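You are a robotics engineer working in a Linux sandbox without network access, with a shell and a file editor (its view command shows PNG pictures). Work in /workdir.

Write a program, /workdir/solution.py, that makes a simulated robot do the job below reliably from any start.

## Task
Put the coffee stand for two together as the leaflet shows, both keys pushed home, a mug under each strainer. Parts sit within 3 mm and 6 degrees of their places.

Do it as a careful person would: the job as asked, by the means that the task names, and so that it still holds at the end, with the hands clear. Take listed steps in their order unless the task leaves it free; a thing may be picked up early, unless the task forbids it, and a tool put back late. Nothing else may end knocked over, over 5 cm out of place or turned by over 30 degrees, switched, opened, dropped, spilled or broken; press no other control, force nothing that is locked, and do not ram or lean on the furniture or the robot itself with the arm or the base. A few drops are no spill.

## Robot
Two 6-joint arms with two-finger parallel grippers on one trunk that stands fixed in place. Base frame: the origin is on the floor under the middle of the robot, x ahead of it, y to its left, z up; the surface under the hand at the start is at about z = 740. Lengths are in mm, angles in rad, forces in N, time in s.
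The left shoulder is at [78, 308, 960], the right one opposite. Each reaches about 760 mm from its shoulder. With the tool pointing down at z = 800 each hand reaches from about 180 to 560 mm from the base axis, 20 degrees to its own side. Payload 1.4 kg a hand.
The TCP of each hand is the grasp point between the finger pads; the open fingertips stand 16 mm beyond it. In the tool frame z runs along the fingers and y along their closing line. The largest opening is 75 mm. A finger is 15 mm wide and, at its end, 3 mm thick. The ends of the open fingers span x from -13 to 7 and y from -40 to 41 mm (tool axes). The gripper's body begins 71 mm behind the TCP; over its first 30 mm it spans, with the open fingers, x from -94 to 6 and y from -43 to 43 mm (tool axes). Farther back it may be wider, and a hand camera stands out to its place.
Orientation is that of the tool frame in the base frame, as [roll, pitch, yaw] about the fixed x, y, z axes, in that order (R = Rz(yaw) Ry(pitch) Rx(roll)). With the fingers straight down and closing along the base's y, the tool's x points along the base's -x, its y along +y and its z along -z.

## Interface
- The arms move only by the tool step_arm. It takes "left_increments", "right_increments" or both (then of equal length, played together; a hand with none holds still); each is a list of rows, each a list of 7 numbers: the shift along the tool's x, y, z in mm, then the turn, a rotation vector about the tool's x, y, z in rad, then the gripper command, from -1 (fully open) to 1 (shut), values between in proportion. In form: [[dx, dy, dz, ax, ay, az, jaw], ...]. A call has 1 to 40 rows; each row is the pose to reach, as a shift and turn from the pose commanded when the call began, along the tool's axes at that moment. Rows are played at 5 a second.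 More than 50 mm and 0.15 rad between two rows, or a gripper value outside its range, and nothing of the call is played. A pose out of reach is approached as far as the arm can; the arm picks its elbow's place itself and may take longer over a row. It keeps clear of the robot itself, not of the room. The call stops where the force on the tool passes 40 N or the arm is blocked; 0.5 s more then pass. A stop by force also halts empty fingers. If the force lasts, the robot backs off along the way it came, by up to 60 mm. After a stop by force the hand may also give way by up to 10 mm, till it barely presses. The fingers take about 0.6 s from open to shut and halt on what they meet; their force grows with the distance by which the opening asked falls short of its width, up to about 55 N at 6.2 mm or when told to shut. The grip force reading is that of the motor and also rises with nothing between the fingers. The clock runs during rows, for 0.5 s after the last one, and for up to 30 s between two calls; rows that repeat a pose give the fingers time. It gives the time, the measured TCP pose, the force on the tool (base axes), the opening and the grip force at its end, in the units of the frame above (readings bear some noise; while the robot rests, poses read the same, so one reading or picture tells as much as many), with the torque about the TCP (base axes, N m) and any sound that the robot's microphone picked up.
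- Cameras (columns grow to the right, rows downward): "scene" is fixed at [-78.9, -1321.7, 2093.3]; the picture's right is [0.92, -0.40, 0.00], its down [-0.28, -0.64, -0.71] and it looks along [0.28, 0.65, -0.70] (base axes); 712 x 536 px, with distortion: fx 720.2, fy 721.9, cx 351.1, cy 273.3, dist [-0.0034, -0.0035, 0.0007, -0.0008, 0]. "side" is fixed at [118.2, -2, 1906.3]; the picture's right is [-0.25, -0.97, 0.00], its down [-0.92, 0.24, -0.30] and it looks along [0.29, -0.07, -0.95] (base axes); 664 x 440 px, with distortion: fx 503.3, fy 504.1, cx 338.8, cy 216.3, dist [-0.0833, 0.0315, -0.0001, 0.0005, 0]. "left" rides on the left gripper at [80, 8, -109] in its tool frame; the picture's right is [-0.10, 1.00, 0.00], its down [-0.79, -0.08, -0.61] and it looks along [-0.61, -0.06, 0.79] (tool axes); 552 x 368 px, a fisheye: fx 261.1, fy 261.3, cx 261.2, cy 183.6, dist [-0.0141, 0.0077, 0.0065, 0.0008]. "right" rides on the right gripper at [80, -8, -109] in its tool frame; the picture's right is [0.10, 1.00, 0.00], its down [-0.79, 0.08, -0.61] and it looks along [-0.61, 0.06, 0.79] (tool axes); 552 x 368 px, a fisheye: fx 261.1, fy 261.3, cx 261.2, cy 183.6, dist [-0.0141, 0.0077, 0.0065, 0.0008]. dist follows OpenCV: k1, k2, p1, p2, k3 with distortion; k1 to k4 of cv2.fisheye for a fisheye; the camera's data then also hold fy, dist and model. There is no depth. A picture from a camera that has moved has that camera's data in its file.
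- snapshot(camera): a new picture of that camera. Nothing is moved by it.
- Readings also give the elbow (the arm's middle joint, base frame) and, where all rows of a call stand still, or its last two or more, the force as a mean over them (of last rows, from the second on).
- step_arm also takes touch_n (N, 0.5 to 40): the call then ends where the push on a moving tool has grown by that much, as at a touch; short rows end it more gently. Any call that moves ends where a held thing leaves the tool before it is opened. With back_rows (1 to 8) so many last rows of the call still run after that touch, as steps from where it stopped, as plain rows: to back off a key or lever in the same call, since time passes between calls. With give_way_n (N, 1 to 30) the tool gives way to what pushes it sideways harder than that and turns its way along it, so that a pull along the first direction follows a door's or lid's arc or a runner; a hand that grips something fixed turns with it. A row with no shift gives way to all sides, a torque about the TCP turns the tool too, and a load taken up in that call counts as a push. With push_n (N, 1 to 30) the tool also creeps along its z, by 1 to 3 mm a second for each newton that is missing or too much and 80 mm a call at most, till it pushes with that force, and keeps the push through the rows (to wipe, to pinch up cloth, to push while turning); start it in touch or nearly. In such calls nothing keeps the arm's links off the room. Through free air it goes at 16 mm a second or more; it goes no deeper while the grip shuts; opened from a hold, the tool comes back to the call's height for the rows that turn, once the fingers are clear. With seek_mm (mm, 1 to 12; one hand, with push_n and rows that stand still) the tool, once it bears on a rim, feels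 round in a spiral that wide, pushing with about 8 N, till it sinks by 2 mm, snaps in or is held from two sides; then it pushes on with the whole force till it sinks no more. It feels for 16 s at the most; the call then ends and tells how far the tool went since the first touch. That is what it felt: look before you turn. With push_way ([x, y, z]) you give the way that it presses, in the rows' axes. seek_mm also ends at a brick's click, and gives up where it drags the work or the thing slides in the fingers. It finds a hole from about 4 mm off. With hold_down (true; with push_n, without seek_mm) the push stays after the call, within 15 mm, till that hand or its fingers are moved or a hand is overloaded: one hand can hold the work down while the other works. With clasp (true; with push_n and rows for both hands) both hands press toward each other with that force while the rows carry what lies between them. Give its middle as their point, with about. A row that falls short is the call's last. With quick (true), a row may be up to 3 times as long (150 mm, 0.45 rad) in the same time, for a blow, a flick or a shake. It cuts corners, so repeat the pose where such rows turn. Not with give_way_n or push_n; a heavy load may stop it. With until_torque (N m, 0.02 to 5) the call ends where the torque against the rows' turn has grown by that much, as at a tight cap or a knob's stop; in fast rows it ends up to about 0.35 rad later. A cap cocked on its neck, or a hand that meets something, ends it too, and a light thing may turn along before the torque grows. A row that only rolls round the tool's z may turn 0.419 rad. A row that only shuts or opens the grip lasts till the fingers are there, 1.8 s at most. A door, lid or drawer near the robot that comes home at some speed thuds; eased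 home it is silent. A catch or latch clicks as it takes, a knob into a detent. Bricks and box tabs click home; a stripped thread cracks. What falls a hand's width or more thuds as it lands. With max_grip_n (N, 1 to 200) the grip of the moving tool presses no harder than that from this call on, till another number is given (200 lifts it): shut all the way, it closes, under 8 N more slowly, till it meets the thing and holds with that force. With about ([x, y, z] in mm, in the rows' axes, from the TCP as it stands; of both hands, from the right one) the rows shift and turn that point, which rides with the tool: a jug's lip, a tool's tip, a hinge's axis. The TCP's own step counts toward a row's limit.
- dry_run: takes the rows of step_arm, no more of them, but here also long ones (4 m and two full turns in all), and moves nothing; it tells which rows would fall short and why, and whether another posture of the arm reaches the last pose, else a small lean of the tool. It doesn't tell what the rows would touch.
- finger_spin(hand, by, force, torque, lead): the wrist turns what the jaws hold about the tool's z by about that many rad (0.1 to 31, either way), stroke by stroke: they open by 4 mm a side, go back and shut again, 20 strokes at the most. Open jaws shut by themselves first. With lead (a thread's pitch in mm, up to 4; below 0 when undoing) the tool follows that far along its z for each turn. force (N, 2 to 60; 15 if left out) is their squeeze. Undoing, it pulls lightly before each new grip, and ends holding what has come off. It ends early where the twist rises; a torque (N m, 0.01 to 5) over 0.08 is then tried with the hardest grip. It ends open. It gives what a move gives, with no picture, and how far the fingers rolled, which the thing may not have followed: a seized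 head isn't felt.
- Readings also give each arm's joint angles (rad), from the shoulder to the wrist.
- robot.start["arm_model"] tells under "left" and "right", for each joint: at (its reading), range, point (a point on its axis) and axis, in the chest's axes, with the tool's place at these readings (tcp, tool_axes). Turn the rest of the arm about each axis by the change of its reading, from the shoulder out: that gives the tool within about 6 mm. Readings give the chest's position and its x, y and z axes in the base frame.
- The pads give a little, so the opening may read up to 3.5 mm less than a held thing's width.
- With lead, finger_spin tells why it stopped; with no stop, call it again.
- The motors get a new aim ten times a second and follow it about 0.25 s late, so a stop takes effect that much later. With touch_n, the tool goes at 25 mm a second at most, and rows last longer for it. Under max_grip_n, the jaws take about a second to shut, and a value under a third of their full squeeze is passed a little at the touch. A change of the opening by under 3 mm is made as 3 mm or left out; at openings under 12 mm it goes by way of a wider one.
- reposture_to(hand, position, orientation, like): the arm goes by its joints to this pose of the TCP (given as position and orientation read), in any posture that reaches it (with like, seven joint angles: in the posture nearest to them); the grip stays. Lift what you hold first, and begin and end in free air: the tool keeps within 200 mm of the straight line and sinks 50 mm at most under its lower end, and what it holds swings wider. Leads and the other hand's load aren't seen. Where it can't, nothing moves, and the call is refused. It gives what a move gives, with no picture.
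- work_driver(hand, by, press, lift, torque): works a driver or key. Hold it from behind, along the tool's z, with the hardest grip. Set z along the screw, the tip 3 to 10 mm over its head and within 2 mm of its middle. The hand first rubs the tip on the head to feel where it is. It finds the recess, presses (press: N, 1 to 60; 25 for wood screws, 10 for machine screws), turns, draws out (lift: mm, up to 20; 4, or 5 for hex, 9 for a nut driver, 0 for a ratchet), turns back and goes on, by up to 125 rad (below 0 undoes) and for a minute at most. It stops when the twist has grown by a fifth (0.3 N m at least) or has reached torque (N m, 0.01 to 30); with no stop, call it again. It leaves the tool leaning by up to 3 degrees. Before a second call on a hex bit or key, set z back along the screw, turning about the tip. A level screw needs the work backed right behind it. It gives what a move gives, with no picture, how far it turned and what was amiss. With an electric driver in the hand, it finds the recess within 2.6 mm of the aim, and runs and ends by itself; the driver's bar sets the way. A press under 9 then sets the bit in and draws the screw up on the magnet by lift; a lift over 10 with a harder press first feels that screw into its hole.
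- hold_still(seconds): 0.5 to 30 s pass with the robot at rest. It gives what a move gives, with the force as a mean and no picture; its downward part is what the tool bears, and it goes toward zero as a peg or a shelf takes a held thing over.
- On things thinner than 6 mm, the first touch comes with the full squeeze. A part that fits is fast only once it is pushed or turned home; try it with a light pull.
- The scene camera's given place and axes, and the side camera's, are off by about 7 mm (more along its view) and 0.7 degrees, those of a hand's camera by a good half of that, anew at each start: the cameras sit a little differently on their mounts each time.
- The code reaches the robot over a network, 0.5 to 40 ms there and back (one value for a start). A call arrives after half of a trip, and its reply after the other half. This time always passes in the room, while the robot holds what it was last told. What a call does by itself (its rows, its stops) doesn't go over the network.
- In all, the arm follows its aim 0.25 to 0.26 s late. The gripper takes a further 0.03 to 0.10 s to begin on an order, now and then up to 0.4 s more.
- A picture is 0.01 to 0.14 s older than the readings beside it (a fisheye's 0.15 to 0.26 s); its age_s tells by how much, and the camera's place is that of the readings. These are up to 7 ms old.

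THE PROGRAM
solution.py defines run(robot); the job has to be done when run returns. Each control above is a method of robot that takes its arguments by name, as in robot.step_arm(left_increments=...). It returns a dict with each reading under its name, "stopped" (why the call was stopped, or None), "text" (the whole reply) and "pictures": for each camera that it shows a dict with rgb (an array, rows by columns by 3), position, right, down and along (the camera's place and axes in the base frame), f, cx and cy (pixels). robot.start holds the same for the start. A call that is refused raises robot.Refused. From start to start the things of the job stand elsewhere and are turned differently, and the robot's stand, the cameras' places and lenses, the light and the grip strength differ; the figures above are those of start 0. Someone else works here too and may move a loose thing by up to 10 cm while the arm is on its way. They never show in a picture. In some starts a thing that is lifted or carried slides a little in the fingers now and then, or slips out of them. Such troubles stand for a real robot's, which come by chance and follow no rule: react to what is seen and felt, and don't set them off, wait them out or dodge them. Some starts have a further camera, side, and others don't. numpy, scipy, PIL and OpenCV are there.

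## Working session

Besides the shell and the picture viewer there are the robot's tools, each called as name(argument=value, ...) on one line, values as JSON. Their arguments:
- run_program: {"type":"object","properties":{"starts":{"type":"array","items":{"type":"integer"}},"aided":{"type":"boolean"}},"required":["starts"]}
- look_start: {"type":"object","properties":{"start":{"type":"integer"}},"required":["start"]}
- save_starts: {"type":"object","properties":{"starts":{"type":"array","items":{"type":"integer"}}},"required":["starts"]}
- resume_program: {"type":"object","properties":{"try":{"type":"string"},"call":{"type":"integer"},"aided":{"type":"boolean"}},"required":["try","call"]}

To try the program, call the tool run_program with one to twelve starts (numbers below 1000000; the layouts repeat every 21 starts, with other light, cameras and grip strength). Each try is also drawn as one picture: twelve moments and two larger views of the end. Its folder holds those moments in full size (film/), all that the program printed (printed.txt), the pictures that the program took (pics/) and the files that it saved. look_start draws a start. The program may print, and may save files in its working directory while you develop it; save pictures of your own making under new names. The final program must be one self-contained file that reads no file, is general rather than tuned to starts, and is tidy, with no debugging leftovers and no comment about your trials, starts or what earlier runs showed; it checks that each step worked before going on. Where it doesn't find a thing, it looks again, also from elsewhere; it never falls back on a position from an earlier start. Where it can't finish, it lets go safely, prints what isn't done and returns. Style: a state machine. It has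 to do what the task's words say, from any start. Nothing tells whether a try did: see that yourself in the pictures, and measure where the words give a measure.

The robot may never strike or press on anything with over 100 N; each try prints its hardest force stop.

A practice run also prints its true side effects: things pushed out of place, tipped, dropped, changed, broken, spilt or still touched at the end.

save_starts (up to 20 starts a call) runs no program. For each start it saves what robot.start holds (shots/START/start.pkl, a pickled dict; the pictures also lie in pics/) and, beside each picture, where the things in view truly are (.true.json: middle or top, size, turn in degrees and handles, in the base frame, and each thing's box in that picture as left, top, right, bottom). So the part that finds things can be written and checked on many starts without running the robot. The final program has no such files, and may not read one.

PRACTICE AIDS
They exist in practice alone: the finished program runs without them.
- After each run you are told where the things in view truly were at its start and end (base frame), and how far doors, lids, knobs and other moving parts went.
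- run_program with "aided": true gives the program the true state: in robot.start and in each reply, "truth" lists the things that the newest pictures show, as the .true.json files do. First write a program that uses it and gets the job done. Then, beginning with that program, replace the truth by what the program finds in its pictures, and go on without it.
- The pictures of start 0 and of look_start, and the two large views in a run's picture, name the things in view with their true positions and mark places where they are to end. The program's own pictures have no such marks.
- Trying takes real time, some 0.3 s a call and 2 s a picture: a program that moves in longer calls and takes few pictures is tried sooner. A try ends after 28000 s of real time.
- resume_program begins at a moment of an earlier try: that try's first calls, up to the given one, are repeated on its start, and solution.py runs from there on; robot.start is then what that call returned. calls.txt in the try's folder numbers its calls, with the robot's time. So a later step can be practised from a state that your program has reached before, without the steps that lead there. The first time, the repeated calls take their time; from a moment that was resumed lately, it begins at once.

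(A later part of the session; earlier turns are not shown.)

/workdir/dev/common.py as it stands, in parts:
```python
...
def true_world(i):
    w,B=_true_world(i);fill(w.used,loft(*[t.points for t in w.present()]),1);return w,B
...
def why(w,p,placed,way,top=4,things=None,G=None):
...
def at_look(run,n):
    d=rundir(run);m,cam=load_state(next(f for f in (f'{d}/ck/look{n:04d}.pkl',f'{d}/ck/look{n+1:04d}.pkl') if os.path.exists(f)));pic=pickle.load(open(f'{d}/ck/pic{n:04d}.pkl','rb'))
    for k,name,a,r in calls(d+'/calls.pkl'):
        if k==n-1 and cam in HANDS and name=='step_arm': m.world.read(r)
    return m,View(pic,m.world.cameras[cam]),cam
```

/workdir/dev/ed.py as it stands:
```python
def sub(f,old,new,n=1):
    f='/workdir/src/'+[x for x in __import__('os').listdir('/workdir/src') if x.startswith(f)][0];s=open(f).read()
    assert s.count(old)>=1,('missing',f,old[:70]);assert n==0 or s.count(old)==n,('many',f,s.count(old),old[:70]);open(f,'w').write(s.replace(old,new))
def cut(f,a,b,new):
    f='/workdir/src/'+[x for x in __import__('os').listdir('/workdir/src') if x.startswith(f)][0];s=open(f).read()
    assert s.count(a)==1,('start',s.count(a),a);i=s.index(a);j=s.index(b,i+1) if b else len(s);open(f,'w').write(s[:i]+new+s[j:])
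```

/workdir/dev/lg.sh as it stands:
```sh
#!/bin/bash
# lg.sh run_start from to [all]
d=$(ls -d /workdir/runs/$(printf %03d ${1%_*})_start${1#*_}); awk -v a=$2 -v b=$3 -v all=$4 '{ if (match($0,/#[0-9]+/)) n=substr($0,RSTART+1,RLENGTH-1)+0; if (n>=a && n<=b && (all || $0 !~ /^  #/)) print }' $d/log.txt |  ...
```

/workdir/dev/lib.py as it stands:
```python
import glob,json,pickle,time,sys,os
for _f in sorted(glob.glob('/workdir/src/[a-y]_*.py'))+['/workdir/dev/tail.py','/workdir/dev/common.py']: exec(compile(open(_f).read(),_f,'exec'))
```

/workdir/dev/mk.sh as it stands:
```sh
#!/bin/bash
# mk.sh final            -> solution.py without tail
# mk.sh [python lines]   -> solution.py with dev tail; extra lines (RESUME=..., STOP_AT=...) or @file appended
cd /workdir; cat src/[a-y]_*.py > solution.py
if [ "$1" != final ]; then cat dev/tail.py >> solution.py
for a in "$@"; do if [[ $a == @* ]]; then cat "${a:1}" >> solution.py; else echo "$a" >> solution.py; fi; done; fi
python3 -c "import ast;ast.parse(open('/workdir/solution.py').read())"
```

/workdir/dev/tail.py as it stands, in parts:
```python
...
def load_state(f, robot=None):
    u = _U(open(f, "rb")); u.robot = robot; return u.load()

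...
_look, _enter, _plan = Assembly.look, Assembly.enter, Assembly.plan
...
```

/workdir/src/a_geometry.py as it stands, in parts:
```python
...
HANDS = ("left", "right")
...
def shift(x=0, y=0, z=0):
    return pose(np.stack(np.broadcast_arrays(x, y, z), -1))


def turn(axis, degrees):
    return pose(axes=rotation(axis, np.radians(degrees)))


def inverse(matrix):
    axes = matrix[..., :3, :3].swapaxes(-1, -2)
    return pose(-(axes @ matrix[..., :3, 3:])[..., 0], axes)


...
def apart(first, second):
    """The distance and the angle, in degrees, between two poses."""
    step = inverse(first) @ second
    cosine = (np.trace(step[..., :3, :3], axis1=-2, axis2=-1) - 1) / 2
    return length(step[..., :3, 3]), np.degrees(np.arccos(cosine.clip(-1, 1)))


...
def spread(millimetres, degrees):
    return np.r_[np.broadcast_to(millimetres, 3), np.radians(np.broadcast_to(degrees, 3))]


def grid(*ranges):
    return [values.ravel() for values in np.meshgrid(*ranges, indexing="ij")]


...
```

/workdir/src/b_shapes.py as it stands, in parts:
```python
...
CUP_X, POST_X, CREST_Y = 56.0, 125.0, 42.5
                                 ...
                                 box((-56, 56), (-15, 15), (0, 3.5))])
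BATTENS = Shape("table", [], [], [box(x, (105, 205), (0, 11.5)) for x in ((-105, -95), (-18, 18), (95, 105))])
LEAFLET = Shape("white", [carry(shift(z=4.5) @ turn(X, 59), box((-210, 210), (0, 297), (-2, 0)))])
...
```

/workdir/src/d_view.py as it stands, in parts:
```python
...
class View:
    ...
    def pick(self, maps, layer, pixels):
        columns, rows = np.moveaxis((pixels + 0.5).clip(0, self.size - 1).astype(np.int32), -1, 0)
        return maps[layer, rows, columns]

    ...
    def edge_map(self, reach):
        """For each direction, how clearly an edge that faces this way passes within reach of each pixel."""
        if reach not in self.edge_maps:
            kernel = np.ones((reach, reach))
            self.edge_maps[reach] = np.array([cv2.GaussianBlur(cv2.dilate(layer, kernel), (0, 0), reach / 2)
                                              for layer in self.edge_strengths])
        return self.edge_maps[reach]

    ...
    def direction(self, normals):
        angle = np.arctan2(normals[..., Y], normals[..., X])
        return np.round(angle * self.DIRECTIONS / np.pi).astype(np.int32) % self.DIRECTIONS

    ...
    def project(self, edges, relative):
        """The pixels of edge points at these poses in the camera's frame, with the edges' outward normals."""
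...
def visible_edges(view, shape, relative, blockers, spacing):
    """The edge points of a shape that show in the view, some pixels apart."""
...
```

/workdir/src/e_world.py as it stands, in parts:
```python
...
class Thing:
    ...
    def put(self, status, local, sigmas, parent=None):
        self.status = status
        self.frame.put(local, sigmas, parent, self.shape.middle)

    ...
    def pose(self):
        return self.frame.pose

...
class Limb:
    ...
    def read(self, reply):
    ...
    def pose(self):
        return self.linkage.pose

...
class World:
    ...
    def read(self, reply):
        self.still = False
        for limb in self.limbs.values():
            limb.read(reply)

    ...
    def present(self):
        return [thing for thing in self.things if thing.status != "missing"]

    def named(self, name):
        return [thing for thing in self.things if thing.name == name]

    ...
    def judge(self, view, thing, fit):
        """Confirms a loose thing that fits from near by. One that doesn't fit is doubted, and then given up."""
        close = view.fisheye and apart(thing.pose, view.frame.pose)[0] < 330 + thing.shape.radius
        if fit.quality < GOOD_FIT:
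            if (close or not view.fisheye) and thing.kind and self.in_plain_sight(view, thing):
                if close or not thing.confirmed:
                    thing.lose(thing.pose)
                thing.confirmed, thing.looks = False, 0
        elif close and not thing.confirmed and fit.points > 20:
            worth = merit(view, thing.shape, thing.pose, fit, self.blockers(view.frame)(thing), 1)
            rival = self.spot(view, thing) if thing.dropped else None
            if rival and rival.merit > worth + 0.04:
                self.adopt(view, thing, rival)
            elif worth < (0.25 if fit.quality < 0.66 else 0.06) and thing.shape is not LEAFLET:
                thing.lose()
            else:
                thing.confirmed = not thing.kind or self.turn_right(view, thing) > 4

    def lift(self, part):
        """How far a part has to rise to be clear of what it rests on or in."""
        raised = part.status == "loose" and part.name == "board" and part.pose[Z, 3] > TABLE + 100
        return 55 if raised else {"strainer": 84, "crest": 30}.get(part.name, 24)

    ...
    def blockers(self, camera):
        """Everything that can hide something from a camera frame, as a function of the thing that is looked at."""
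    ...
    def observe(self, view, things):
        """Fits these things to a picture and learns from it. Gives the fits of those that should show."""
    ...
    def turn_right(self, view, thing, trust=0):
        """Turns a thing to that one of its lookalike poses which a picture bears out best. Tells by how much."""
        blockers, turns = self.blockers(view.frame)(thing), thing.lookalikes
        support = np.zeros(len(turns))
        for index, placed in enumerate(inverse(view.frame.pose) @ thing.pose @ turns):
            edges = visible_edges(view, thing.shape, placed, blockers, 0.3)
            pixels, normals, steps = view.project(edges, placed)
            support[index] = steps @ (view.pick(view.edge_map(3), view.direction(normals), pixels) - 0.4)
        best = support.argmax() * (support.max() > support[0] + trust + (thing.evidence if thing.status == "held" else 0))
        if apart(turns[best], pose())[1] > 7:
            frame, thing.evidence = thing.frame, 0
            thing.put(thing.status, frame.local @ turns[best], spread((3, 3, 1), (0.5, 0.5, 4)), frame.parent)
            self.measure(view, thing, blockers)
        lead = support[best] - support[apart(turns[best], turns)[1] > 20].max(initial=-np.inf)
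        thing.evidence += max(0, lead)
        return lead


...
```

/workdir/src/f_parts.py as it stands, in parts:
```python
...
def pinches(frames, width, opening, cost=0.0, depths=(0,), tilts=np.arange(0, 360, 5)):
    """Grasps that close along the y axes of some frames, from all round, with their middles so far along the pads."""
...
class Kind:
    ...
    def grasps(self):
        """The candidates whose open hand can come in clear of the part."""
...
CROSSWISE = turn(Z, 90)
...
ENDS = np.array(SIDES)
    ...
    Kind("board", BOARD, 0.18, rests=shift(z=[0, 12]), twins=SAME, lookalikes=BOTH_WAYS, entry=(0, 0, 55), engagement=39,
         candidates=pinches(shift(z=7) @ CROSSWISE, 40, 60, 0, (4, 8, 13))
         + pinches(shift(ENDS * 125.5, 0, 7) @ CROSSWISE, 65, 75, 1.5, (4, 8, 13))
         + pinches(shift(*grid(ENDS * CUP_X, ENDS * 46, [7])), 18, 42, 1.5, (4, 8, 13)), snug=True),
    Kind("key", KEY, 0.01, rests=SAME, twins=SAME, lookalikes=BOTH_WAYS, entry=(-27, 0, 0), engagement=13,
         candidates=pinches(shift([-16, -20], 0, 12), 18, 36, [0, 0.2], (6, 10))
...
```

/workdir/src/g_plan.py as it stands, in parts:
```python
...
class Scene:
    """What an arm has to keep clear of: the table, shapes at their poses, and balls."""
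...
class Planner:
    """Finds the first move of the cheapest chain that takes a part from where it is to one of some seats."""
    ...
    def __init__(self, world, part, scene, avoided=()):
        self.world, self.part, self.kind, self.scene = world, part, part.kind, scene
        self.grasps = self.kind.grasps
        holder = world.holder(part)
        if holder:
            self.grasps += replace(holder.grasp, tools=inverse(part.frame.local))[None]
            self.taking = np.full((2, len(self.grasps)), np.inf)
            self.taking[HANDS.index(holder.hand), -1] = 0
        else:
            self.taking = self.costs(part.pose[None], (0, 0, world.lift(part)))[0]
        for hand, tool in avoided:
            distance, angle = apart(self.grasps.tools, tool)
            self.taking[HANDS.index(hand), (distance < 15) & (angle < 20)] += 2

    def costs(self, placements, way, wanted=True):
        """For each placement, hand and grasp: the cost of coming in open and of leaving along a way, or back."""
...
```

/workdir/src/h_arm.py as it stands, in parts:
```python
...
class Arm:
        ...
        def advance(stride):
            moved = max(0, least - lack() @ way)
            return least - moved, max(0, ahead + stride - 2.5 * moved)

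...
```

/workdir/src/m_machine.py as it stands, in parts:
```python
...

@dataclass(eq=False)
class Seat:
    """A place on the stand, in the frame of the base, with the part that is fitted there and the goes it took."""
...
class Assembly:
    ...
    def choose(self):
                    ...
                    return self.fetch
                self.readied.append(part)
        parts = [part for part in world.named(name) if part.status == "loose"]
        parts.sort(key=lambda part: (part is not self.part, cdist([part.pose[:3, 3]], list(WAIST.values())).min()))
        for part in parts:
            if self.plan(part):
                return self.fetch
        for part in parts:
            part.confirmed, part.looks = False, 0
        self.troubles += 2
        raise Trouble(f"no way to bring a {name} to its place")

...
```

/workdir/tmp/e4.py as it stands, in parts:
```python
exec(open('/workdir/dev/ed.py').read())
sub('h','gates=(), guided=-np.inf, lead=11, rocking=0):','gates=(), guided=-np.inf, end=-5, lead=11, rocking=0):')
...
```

```bash
cd /workdir; export OMP_NUM_THREADS=1; cat > tmp/e5.py <<'EOF'
exec(open('/workdir/dev/ed.py').read())
cut('f','         candidates=pinches(shift(z=7) @ CROSSWISE, 40','    Kind("key"','''         candidates=board_pinches(7, (4, 8, 13), 0) + board_pinches(9.5, (13,), 1.2), snug=True),
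''')
sub('f','''@dataclass(eq=False)
class Kind:''','''def board_pinches(height, depths, cost):
    """Grasps of the top board: between its holes, at its ends, and beside its holes."""
    return (pinches(shift(z=height) @ CROSSWISE, 40, 60, cost, depths)
            + pinches(shift(ENDS * 125.5, 0, height) @ CROSSWISE, 65, 75, cost + 1.5, depths)
            + pinches(shift(*grid(ENDS * CUP_X, ENDS * 46, [height])), 18, 42, cost + 1.5, depths))


@dataclass(eq=False)
class Kind:''')
sub('b','(105, 205), (0, 11.5))','(105, 205), (0, 10.5))')
EOF
python3 tmp/e5.py; cat > tmp/t1.py <<'EOF'
exec(open('/workdir/dev/lib.py').read())
for f in ('0908_fetch','1143_choose'):
    m,_=load_state(f'/workdir/runs/019_start5/ck/{f}.pkl');w=m.world;p=w.named('board')[0];p.confirmed=True
    for lw in (0,1):
        sc=Scene([t for t in w.present() if t is not p]);sc.leeway=lw;P=Planner(w,p,sc);print(lw,np.isfinite(P.taking).sum(1),P.taking.min(1))
    m.avoided=[];mv=_plan(m,p);print(mv and (mv.hand,mv.ending,mv.cost,mv.grasp.widths))
    if not mv: why(w,p,p.pose,(0,0,24),6)
EOF
python3 tmp/t1.py;  grep -nE "^(STATE|PLAN|TROUBLE|!!|Trace)" runs/019_start6/log.txt | sed -E 's/ +/ /g; s/real=[0-9]+ //; s/^[0-9]+://; s/STATE //' | cut -c1-130 | grep -vE "line_up|carry|recover" | tail -32 | head -24
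```

```text
0 [0 9] [inf 3.1]
1 [ 0 12] [inf 3.1]
None
    left no IK, best room -0.90 [-0.88 -0.9  -0.89]
    right 42 w65 tcp [-126.    7.   21.] z [ 0.42 -0.06 -0.91] J [-4. 70. 45. 41. -2.  3.] room 0.26 clear 3.2 (0, 0) fing14 battens
    right 42 w65 tcp [-126.    8.   20.] z [ 0.49 -0.07 -0.87] J [-4. 63. 60. 28. -2.  3.] room 0.63 clear 2.8 (0, 0) fing14 battens
    right 42 w40 tcp [ 0.  8. 20.] z [ 0.49 -0.07 -0.87] J [ 9. 72. 43. 38. -9. 15.] room 0.23 clear 2.6 (0, 0) fing14 battens
    right 42 w65 tcp [-126.    9.   19.] z [ 0.57 -0.08 -0.82] J [-4. 59. 70. 17. -3.  3.] room 0.97 clear 2.3 (0, 0) fing14 battens
    right 42 w40 tcp [ 0.  9. 19.] z [ 0.57 -0.08 -0.82] J [ 10.  65.  57.  25. -10.  14.] room 0.57 clear 2.2 (0, 0) fing14 battens
    right 42 w65 tcp [-126.   10.   18.] z [ 0.64 -0.09 -0.77] J [-3. 56. 79.  6. -3.  3.] room 1.09 clear 1.9 (0, 0) fing14 battens
0 [0 2] [ inf 3.19]
1 [0 5] [ inf 3.19]
('right', 'stop', np.float32(12.371521), np.float64(40.0))
#1130 t=1347 insert strainer
#1160 t=1370 release strainer
#1167 t=1377 check strainer
#1175 t=1394 choose strainer
PLAN strainer 0.9s left w12 tcp[ -0.2 -53.8 84.6] z[ 0.12 -0.94 -0.32] > hand [268.2 -2. 961.3] cost 9.6
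#1177 t=1397 fetch strainer
TROUBLE the strainer isn't where it was
#1182 t=1407 choose strainer
#1185 t=1414 locate strainer
#1190 t=1424 choose strainer
PLAN strainer 0.1s left w12 tcp[ -0. -78.2 84.6] z[ 0. 0.94 -0.34] > seat [422.8 411.9 892. ] cost 2.1
#1193 t=1434 fetch strainer
TROUBLE the strainer isn't where it was
#1197 t=1441 choose strainer
#1201 t=1448 locate strainer
#1241 t=1534 choose strainer
PLAN strainer 0.5s left w12 tcp[ -0.2 -53.8 84.6] z[ 0.12 -0.94 -0.32] > hand [ 260.9 119.1 1050. ] cost 13.2
#1244 t=1541 fetch strainer
TROUBLE the strainer isn't where it was
#1249 t=1552 choose strainer
#1252 t=1558 locate strainer
#1257 t=1570 choose strainer
PLAN strainer 0.2s left w12 tcp[ -0.1 -78.2 83.6] z[-0.06 0.98 -0.16] > seat [422.8 412.1 891.9] cost 3.0
#1260 t=1579 fetch strainer
```

```bash
cd /workdir; export OMP_NUM_THREADS=1; cat > tmp/e6.py <<'EOF'
exec(open('/workdir/dev/ed.py').read())
sub('g','''            self.taking = self.costs(part.pose[None], (0, 0, world.lift(part)))[0]
''','''            self.taking = self.costs(part.pose[None], (0, 0, world.lift(part)))[0]
            self.taking += 8 / max(1, np.isfinite(self.taking).sum())  # a few grasps only are easily lost
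''')
EOF
python3 tmp/e6.py; W=170 dev/lg.sh 19_6 1177 1200 | sed -E 's/ sd \[[^]]*\]//; s/ base \[3.*$//' | grep -v "in base" | cut -c1-170; python3 - <<'EOF'
import cv2,numpy as np
ims=[cv2.resize(cv2.imread(f'/workdir/runs/019_start6/ov/{n:04d}.jpg'),None,fx=.68,fy=.68,interpolation=cv2.INTER_AREA) for n in (1182,1190,1197,1249)]
cv2.imwrite('/workdir/tmp/a.png',np.vstack([np.hstack(ims[:2]),np.hstack(ims[2:])]))
EOF
```

```text
LOOK #1177 side 1.0s boa:0.68/239 lea:0.84/223 bas:0.68/124 str:0.88/69 str:0.85/70 mug:0.72/35 cre:0.88/29 pos:0.77/22 dis:0.62/17 key:0.57/17 pos:0.64/17 mug:0.78/15 ke
 TRUTH [-53.7 -24. 197.] yaw -4.0 tilt 0 est-truth [-1.8 1.2 -1.2]
PLAN strainer 0.9s left w12 tcp[-0.2 -53.8 84.6] z[0.12 -0.94 -0.32] > hand [268.2 -2. 961.3] cost 9.6
STATE #1177 t=1397 real=1728 fetch strainer
LOOK #1182 left 1.9s str:0.78/72 | 
 TRUTH [449. 62.9 72.] yaw 90.0 tilt 0 est-truth [-45.8 -6.8 0.4]
TROUBLE the strainer isn't where it was
STATE #1182 t=1407 real=1735 recover strainer
STATE #1182 t=1407 real=1735 choose strainer
LOOK #1185 side 1.1s boa:0.68/239 lea:0.84/223 bas:0.67/124 str:0.74/71 str:0.88/69 mug:0.71/35 cre:0.87/29 pos:0.70/22 dis:0.62/17 key:0.54/17 pos:0.63/16 mug:0.77/15 ke
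 TRUTH [449. 62.9 72.] yaw 90.0 tilt 0 est-truth [-45.5 -7. 0.4]
STATE #1185 t=1414 real=1741 locate strainer
LOOK #1190 left 2.2s str:0.67/188 | 
 TRUTH [449. 62.9 72.] yaw 90.0 tilt 0 est-truth [-27.3 -22.7 0.7]
STATE #1190 t=1424 real=1750 choose strainer
LOOK #1193 side 1.0s boa:0.69/239 lea:0.84/223 bas:0.68/123 str:0.73/71 str:0.88/69 mug:0.73/35 cre:0.88/29 pos:0.75/21 dis:0.62/17 key:0.65/17 pos:0.63/17 mug:0.73/15 ke
 TRUTH [449. 62.9 72.] yaw 90.0 tilt 0 est-truth [-27. -22.5 0.6]
PLAN strainer 0.1s left w12 tcp[-0. -78.2 84.6] z[0. 0.94 -0.34] > seat [422.8 411.9 892.] cost 2.1
STATE #1193 t=1434 real=1758 fetch strainer
LOOK #1197 left 2.4s lea:0.60/218 str:0.35/50 boa:0.86/44 pos:0.62/37 bas:0.71/21 key:0.75/15 | strainer:loose>missing
TROUBLE the strainer isn't where it was
STATE #1197 t=1441 real=1765 recover strainer
STATE #1197 t=1441 real=1765 choose strainer
LOOK #1200 side 2.1s boa:0.68/237 lea:0.84/223 bas:0.68/123 str:0.88/69 mug:0.71/35 cre:0.88/29 pos:0.76/21 dis:0.60/17 key:0.56/17 pos:0.62/16 mug:0.77/15 key:0.55/15 | 
```

View /workdir/tmp/a.png

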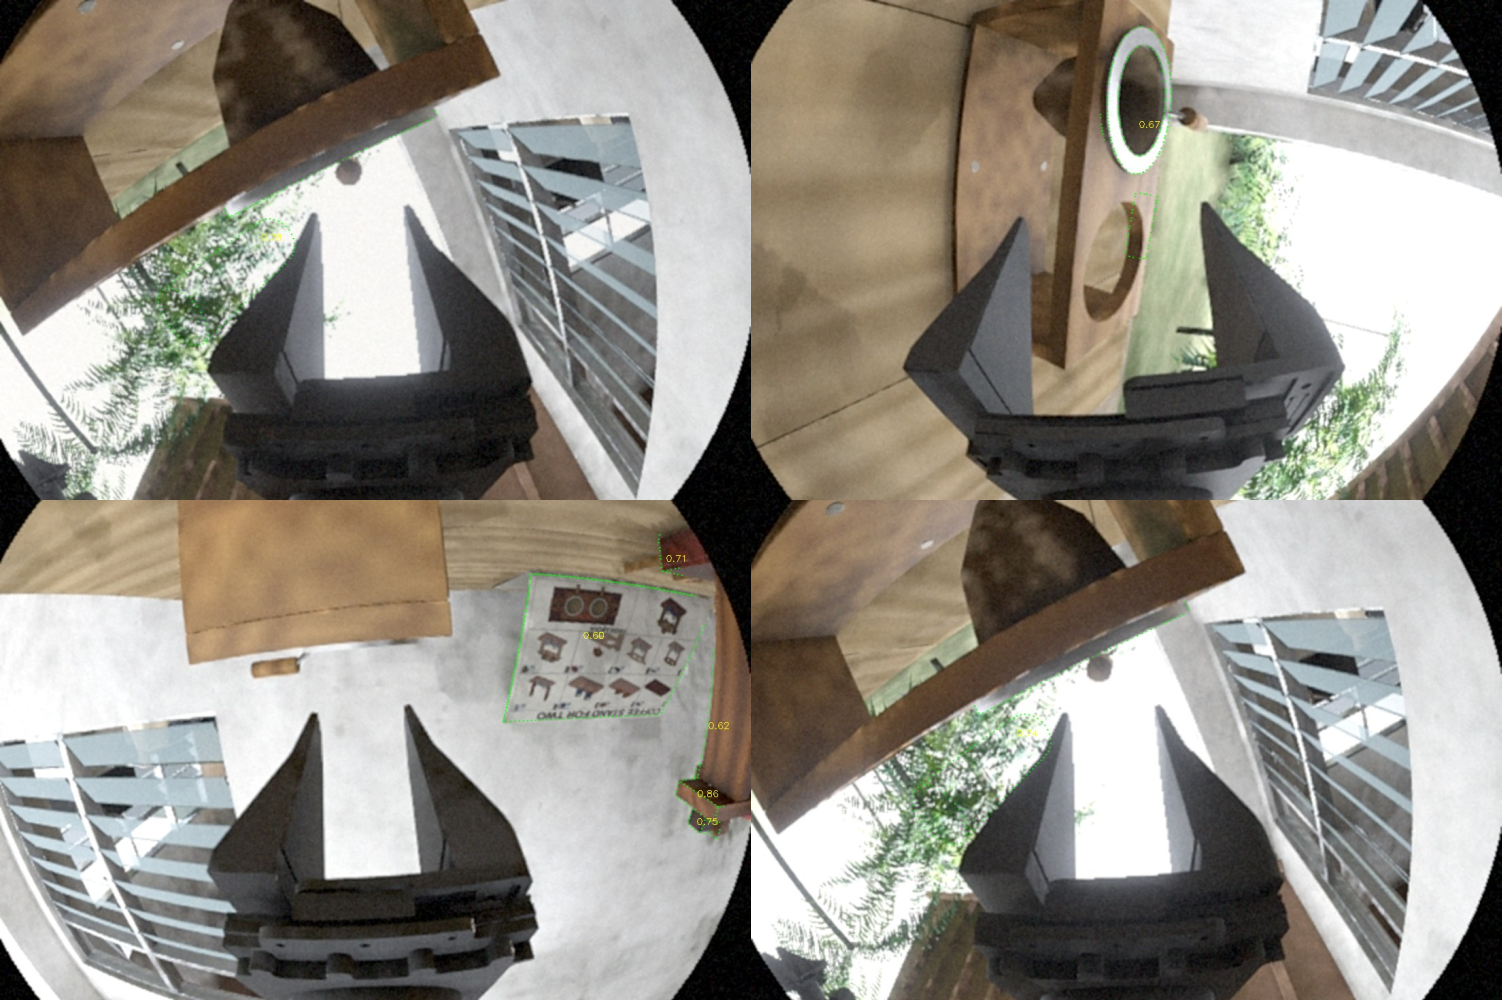

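```bash
cd /workdir; sed -n 1,135p src/d_view.py
```

```text
# ------------------------------------------------------------------------------------------------- pictures

def camera_pose(picture):
    axes = np.array([picture["right"], picture["down"], picture["along"]], float).T
    return pose(picture["position"], Rotation.from_matrix(axes).as_matrix())


def opponent(rgb):
    """Brightness, red against green and green against blue."""
    return np.asarray(rgb, np.float32) @ np.float32([[1 / 3, 1, 0], [1 / 3, -1, 1], [1 / 3, 0, -1]])


CELL = 6
PLAN = np.stack(np.meshgrid(np.arange(-60, 1000, CELL), np.arange(-1000, 1000, CELL), indexing="ij"), -1)


def cells(points):
    """The row and column of the plan at which each point lies."""
    return np.int32(((points[..., :2] - PLAN[0, 0]) / CELL + 0.5).clip(0, np.subtract(PLAN.shape[:2], 1)))


def fill(plan, points, value):
    cv2.fillConvexPoly(plan, cv2.convexHull(cells(points)[:, ::-1].copy()), value)


class View:
    """A picture, with its lens and the frame of its camera."""
    DIRECTIONS = 8

    def __init__(self, picture, frame):
        self.rgb, self.frame = np.ascontiguousarray(picture["rgb"], np.uint8), frame
        self.fisheye = "fisheye" in str(picture.get("model"))
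        self.focus = np.array([picture["f"], picture.get("fy", picture["f"])])
        self.centre = np.array([picture["cx"], picture["cy"]])
        self.lens = np.r_[picture.get("dist", []), np.zeros(5)][:5]
        self.size = np.array(self.rgb.shape[1::-1])
        self.edge_maps = {}

    def pixels(self, points):
        """Where points, given in the camera's frame, show."""
        if self.fisheye:
            radius = np.maximum(np.hypot(points[..., X], points[..., Y]), 1e-6)
            angle = np.minimum(np.arctan2(radius, points[..., Z]), 1.5)
            bent = angle * np.polyval([*self.lens[3::-1], 1], angle ** 2)
            return points[..., :2] * (bent / radius)[..., None] * self.focus + self.centre
        k1, k2, p1, p2, k3 = self.lens
        x, y = np.moveaxis((points[..., :2] / np.maximum(points[..., 2:], 1)).clip(-1.2, 1.2), -1, 0)
        square = x * x + y * y
        gain = np.polyval([k3, k2, k1, 1], square)
        bent = [x * gain + 2 * p1 * x * y + p2 * (square + 2 * x * x),
                y * gain + 2 * p2 * x * y + p1 * (square + 2 * y * y)]
        return np.stack(bent, -1) * self.focus + self.centre

    def shows(self, pixels):
        inside = ((pixels > 4) & (pixels < self.size - 5)).all(-1)
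        return inside & (length((pixels - self.centre) / self.focus) < 1.05)

    def pick(self, maps, layer, pixels):
        columns, rows = np.moveaxis((pixels + 0.5).clip(0, self.size - 1).astype(np.int32), -1, 0)
        return maps[layer, rows, columns]

    @cached_property
    def smooth(self):
        return cv2.GaussianBlur(self.rgb.astype(np.float32), (0, 0), 0.6)

    def from_above(self, image, height):
        """An image of the picture's size, laid out over the plan of the table as it shows at this height."""
        pixels = self.pixels(carry(inverse(self.frame.pose), np.c_[PLAN.reshape(-1, 2), np.full(PLAN.size // 2, height)]))
        pixels[~self.shows(pixels)] = -9
        return cv2.remap(image, pixels.astype(np.float32).reshape(PLAN.shape), None, cv2.INTER_LINEAR)

    @cached_property
    def likeness(self):
        """For each colour, how likely each pixel is to be of it. The table's own colour serves as the measure."""
        shades = opponent(np.log(self.smooth + 8))
        samples, table = self.from_above(shades, TABLE).reshape(-1, 3), np.float32([4.6, 0.16, 0.31])
        for width in (0.14, 0.08, 0.05):
            near = length((samples - table) * [0.12, 1, 1]) < width
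            table = np.median(samples[near], 0) if near.sum() > 100 else table
        layers = []
        for glare, shade, scatter in COLOURS.values():
            scale = np.float32([0.35, scatter, scatter])
            offsets, line = (shades - table - np.float32(glare)) / scale, np.subtract(shade, glare, dtype="f") / scale
            offsets -= (offsets @ line / (line @ line)).clip(0, 1)[..., None] * line
            layers.append((1 + (offsets ** 2).sum(-1) / 4) ** -4)
        return dict(zip(COLOURS, layers / (np.sum(layers, 0) + 0.02)))

    def edge_map(self, reach):
        """For each direction, how clearly an edge that faces this way passes within reach of each pixel."""
        if reach not in self.edge_maps:
            kernel = np.ones((reach, reach))
            self.edge_maps[reach] = np.array([cv2.GaussianBlur(cv2.dilate(layer, kernel), (0, 0), reach / 2)
                                              for layer in self.edge_strengths])
        return self.edge_maps[reach]

    @cached_property
    def edge_strengths(self):
        shades = opponent(np.log(cv2.GaussianBlur(self.smooth, (0, 0), 0.8) + 25)) * np.float32([1, 1.6, 1.1])
        dx, dy = cv2.Sobel(shades, -1, 1, 0) / 8, cv2.Sobel(shades, -1, 0, 1) / 8
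        xx, xy, yy = (dx * dx).sum(2), (dx * dy).sum(2), (dy * dy).sum(2)
        layers = []
        for angle in np.arange(self.DIRECTIONS) * np.pi / self.DIRECTIONS:
            cos, sin = float(np.cos(angle)), float(np.sin(angle))
            across = np.maximum(xx * cos ** 2 + 2 * xy * cos * sin + yy * sin ** 2, 0)
            power = np.maximum(np.sqrt(across) - 1.5 * np.sqrt(np.maximum(xx + yy - across, 0)), 0) ** 2
            layers.append(power / (power + 0.035 ** 2))
        return layers

    def direction(self, normals):
        angle = np.arctan2(normals[..., Y], normals[..., X])
        return np.round(angle * self.DIRECTIONS / np.pi).astype(np.int32) % self.DIRECTIONS

    def nearest_edges(self, pixels, normals, sigma):
        """How far along each normal the likeliest edge lies, and how much it counts."""
        steps = np.arange(-2 * sigma - 2, 2 * sigma + 2.01, 0.5)
        sideways = np.multiply.outer([-1, 0, 1], normals[:, ::-1] * [1, -1])
        spots = (pixels + sideways)[:, :, None] + steps[:, None] * normals[:, None]
        profile = np.mean([cv2.remap(self.smooth, line.astype(np.float32), None, cv2.INTER_LINEAR,
                                     borderMode=cv2.BORDER_REPLICATE) for line in spots], 0)
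        change = profile[:, 2:] - profile[:, :-2]
        slope = length(opponent(change) * [1, 1.2, 1])
        contrast = length(opponent(change / (profile[:, 1:-1] + 25)) * [1, 1.6, 1.1])[:, 1:-1]
        before, here, after = slope[:, :-2], slope[:, 1:-1], slope[:, 2:]
        offsets = steps[2:-2] + (0.25 * (before - after) / np.minimum(before - 2 * here + after, -1e-6)).clip(-0.3, 0.3)
        weights = (here > before) * (here >= after) * contrast ** 2 / (contrast ** 2 + 0.06 ** 2)
        weights *= np.exp(-0.5 * (offsets / sigma) ** 2)
        best = np.arange(len(pixels)), weights.argmax(1)
        return offsets[best], weights[best]

    def project(self, edges, relative):
        """The pixels of edge points at these poses in the camera's frame, with the edges' outward normals."""
        pixels = self.pixels(carry(relative, edges.points))
        along = self.pixels(carry(relative, edges.points + edges.steps)) - pixels
        outward = self.pixels(carry(relative, edges.points + 0.3 * (edges.first + edges.second))) - pixels
```

```bash
cd /workdir; export OMP_NUM_THREADS=1; cat > tmp/t1.py <<'EOF'
exec(open('/workdir/dev/lib.py').read())
def leads(w,v,t,mode):
    bl,turns=w.blockers(v.frame)(t),t.lookalikes;sup=[]
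    E=v.edge_map(3);cl=cv2.blur(E.mean(0),(21,21))
    for placed in inverse(v.frame.pose)@t.pose@turns:
        e=visible_edges(v,t.shape,placed,bl,.3);px,nr,st=v.project(e,placed)
        c=v.pick(cl[None],0,px);f=v.pick(E,v.direction(nr),px)
        sup.append(st@(f-[.4,np.maximum(.4,c+.2),.25+c*.8,np.maximum(.4,c*1.8)][mode]))
    sup=np.array(sup);return sup[0]-sup[apart(turns[0],turns)[1]>20].max()
for r,ns in (('19_6',(1182,1249,1257)),('19_9',(1245,1249,1257,1261,1296)),('19_18',(408,426,724,768,776,785,821)),('19_17',(599,614,623,628)),('19_5',(176,190,199,205))):
  for n in ns:
    m,v,cam=at_look(r,n);w=m.world;p=m.part;f=w.observe(v,[t for t in w.present() if t.shape.clear])
    print(r,n,p.name,p.status,'ev',getattr(p,'evidence',None),[round(leads(w,v,p,k)) for k in range(4)])
EOF
python3 tmp/t1.py
```

```text
19_6 1182 strainer loose ev None [-41, 20, 20, 23]
19_6 1249 strainer loose ev None [-43, 23, 22, 27]
19_6 1257 strainer loose ev None [-94, -87, -88, -87]
19_9 1245 strainer held ev None [55, 54, 53, 54]
19_9 1249 strainer held ev None [34, 33, 34, 33]
19_9 1257 strainer held ev None [48, 47, 46, 47]
19_9 1261 strainer held ev None [25, 30, 30, 25]
19_9 1296 strainer held ev None [29, 31, 30, 33]
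19_18 408 board loose ev None [41, 40, 33, 41]
19_18 426 board held ev None [37, 35, 32, 35]
19_18 724 board loose ev None [50, 48, 39, 48]
19_18 768 board held ev None [-20, -19, -19, -19]
19_18 776 board held ev None [-20, -18, -19, -17]
19_18 785 board held ev None [-38, -36, -37, -36]
19_18 821 board held ev None [-26, -24, -24, -24]
19_17 599 key loose ev None [108, 108, 105, 108]
19_17 614 key held ev None [112, 111, 103, 111]
19_17 623 key held ev None [28, 31, 31, 32]
19_17 628 key held ev None [13, 17, 17, 19]
19_5 176 mug loose ev None [70, 62, 62, 60]
19_5 190 mug held ev None [106, 98, 99, 97]
19_5 199 mug held ev None [-1, 3, 2, 0]
19_5 205 mug held ev None [15, 8, 10, -2]
```

```bash
cd /workdir; export OMP_NUM_THREADS=1; cat > tmp/e7.py <<'EOF'
exec(open('/workdir/dev/ed.py').read())
sub('d','''    @cached_property
    def edge_strengths(self):''','''    @cached_property
    def clutter(self):
        """How much of an edge one may find round each pixel by chance."""
        return np.maximum(cv2.blur(self.edge_map(3).mean(0), (21, 21)) + 0.2, 0.4)

    @cached_property
    def edge_strengths(self):''')
sub('e','''            support[index] = steps @ (view.pick(view.edge_map(3), view.direction(normals), pixels) - 0.4)
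        best = support.argmax() * (support.max() > support[0] + trust + (thing.evidence if thing.status == "held" else 0))
''','''            support[index] = steps @ view.pick(view.edge_map(3) - view.clutter, view.direction(normals), pixels)
        trust += thing.evidence if thing.status == "held" else min(thing.evidence, 25)
        best = support.argmax() if support.max() > support[0] + trust else 0
''')
sub('e','''        lead = support[best] - support[apart(turns[best], turns)[1] > 20].max(initial=-np.inf)
        thing.evidence += max(0, lead)
        return lead
''','''        thing.evidence += max(0, support[best] - support[apart(turns[best], turns)[1] > 20].max(initial=-np.inf))
''')
sub('e','''which a picture bears out best. Tells by how much."""''','''which the pictures bear out best."""''')
sub('e','''            else:
                thing.confirmed = not thing.kind or self.turn_right(view, thing) > 4
''','''            else:
                if thing.kind:
                    self.turn_right(view, thing)
                thing.confirmed = not thing.kind or thing.evidence > 10
''')
sub('e','''        support = np.zeros(len(turns))
''','''        support, edge_map = np.zeros(len(turns)), view.edge_map(3) - view.clutter
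''')
sub('e','view.pick(view.edge_map(3) - view.clutter, view.direction','view.pick(edge_map, view.direction')
sub('m','''            part.confirmed, part.looks = False, 0
        return self.choose if''','''            part.confirmed, part.looks, part.evidence = False, 0, 0
        return self.choose if''')
EOF
python3 tmp/e7.py; cat > tmp/t1.py <<'EOF'
exec(open('/workdir/dev/lib.py').read())
w,B=true_world(11);advance(w,B,'crest');p=w.named('crest')[0];H=w.named('holder')[0];P0,H0=p.pose,H.pose
print(P0[:3,3],P0[:3,0])
sc0=[t for t in w.present() if t is not p]
for d in (-15,0,10,20):
    p.put('loose',shift(d)@P0,spread(.3,.1));H.put('fixed',shift(d)@H0,spread(.3,.1));out=f'dx {d}: '
    for sk in (0,10,20,30,40,50):
        fr=shift([-34,34,-30,30,-22,22],0,[32,32,42,42,52,52])[:,None]@turn(Z,[-sk,sk])
        K=replace(p.kind,candidates=pinches(fr,8,30+sk/2.5,0,(4,8,11),np.arange(0,360,5)));p.kind=K
        sc=Scene(sc0);sc.leeway=1;P=Planner(w,p,sc);n=np.isfinite(P.taking).sum(1);out+=f' sk{sk}:{n}'
        if n.sum() and d==0:
            s,i=np.unravel_index(P.taking.argmin(),P.taking.shape);print('   ',sk,HANDS[s],P.grasps.tools[i,:3,3],P.grasps.tools[i,:3,2],P.grasps.tools[i,:3,0],P.taking.min())
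    print(out)
EOF
python3 tmp/t1.py; grep -n "^CREST" -A6 src/b_shapes.py
```

```text
[750. -71. 744.] [ 0.71 -0.71  0.  ]
dx -15:  sk0:[0 0] sk10:[1 0] sk20:[1 0] sk30:[0 4] sk40:[ 0 13] sk50:[ 0 13]
    40 right [-30.12  -6.82  55.29] [ 0.69  0.58 -0.42] [-0.32 -0.27 -0.91] 3.8064892
    50 right [-36.82  -8.12  45.29] [ 0.58  0.69 -0.42] [-0.27 -0.32 -0.91] 8.535776
dx 0:  sk0:[0 0] sk10:[0 0] sk20:[0 0] sk30:[0 0] sk40:[0 5] sk50:[0 2]
dx 10:  sk0:[0 0] sk10:[0 0] sk20:[0 0] sk30:[0 0] sk40:[0 2] sk50:[0 0]
dx 20:  sk0:[0 0] sk10:[0 0] sk20:[0 0] sk30:[0 0] sk40:[0 0] sk50:[0 0]
185:CREST = Shape(
186-    "red", [loft(*[box((-x, x), (-4, 4), [z]) for x, z in ((40, 12), (40, 37.5), (26, 56.3), (1, 64))]),
187-            loft(oblong(8.8, 3, 0), oblong(10, 4, 1.5), oblong(10, 4, 12))])
188-DISH = Shape("clay", [loft(circle(33.6, 0), circle(35, 16))], [Bore(circle(31.5, 16), (0, 0, -12), through=False)])
189-MUG_HANDLE = [ball((x, 0, z), 2.8) for x, z in ((27, 51), (43.2, 49.5), (47, 42.8), (46, 22.2), (27, 13.8))]
190-MUG = Shape(
191-    "blue", [loft(circle(27.7, 0.5), circle(27.7, 60)), loft(*map(circle, (28.1, 28.4, 28, 27.1), (59.8, 60.6, 61.4, 62))),
```

```bash
cd /workdir; export OMP_NUM_THREADS=1; head -30 dev/t_fake.py | cut -c1-220; python3 -m pyflakes --version; dev/mk.sh "limit(5400,9)"; grep -n 'len(k) > 1' dev/tail.py | cut -c1-60
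```

```text
# static check of names
import subprocess,ast,builtins
src=open('/workdir/solution.py').read();t=ast.parse(src)
import symtable
g={};exec(compile(src,'s','exec'),g)
def walk(s):
    for x in s.get_symbols():
        if x.is_global() and x.is_referenced() and x.get_name() not in g and not hasattr(builtins,x.get_name()): print('undefined',s.get_name(),x.get_name())
    for c in s.get_children(): walk(c)
walk(symtable.symtable(src,'s','exec'))
attrs={n.attr for n in ast.walk(t) if isinstance(n,ast.Attribute) and isinstance(n.ctx,ast.Load) and isinstance(n.value,ast.Name) and n.value.id in('self','world','arm','limb','part','thing','seat','kind','move','view')}
defs={n.name for n in ast.walk(t) if isinstance(n,ast.FunctionDef)}|{n.attr for n in ast.walk(t) if isinstance(n,ast.Attribute) and isinstance(n.ctx,ast.Store)}|{n.target.id for n in ast.walk(t) if isinstance(n,ast.AnnAs
print('attrs?',attrs-defs)
40:                odd = r["stopped"] or "as far as" in r["t
python3.13: No module named pyflakes
```

```bash
cd /workdir && export OMP_NUM_THREADS=1 && python3 dev/t_fake.py; wc -l src/*; ls runs | tail -5; cp -r src src_bak7
```

```text
undefined top side
undefined top x
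undefined top z
undefined top r
undefined top waist
undefined top k
undefined top row
undefined top way
undefined top angle
undefined top kind
undefined top v
undefined top i
undefined top f
attrs? set()
   164 src/a_geometry.py
   264 src/b_shapes.py
   130 src/c_belief.py
   303 src/d_view.py
   404 src/e_world.py
   159 src/f_parts.py
   265 src/g_plan.py
   175 src/h_arm.py
   582 src/m_machine.py
  2446 total
019_start3
019_start5
019_start6
019_start8
019_start9
```

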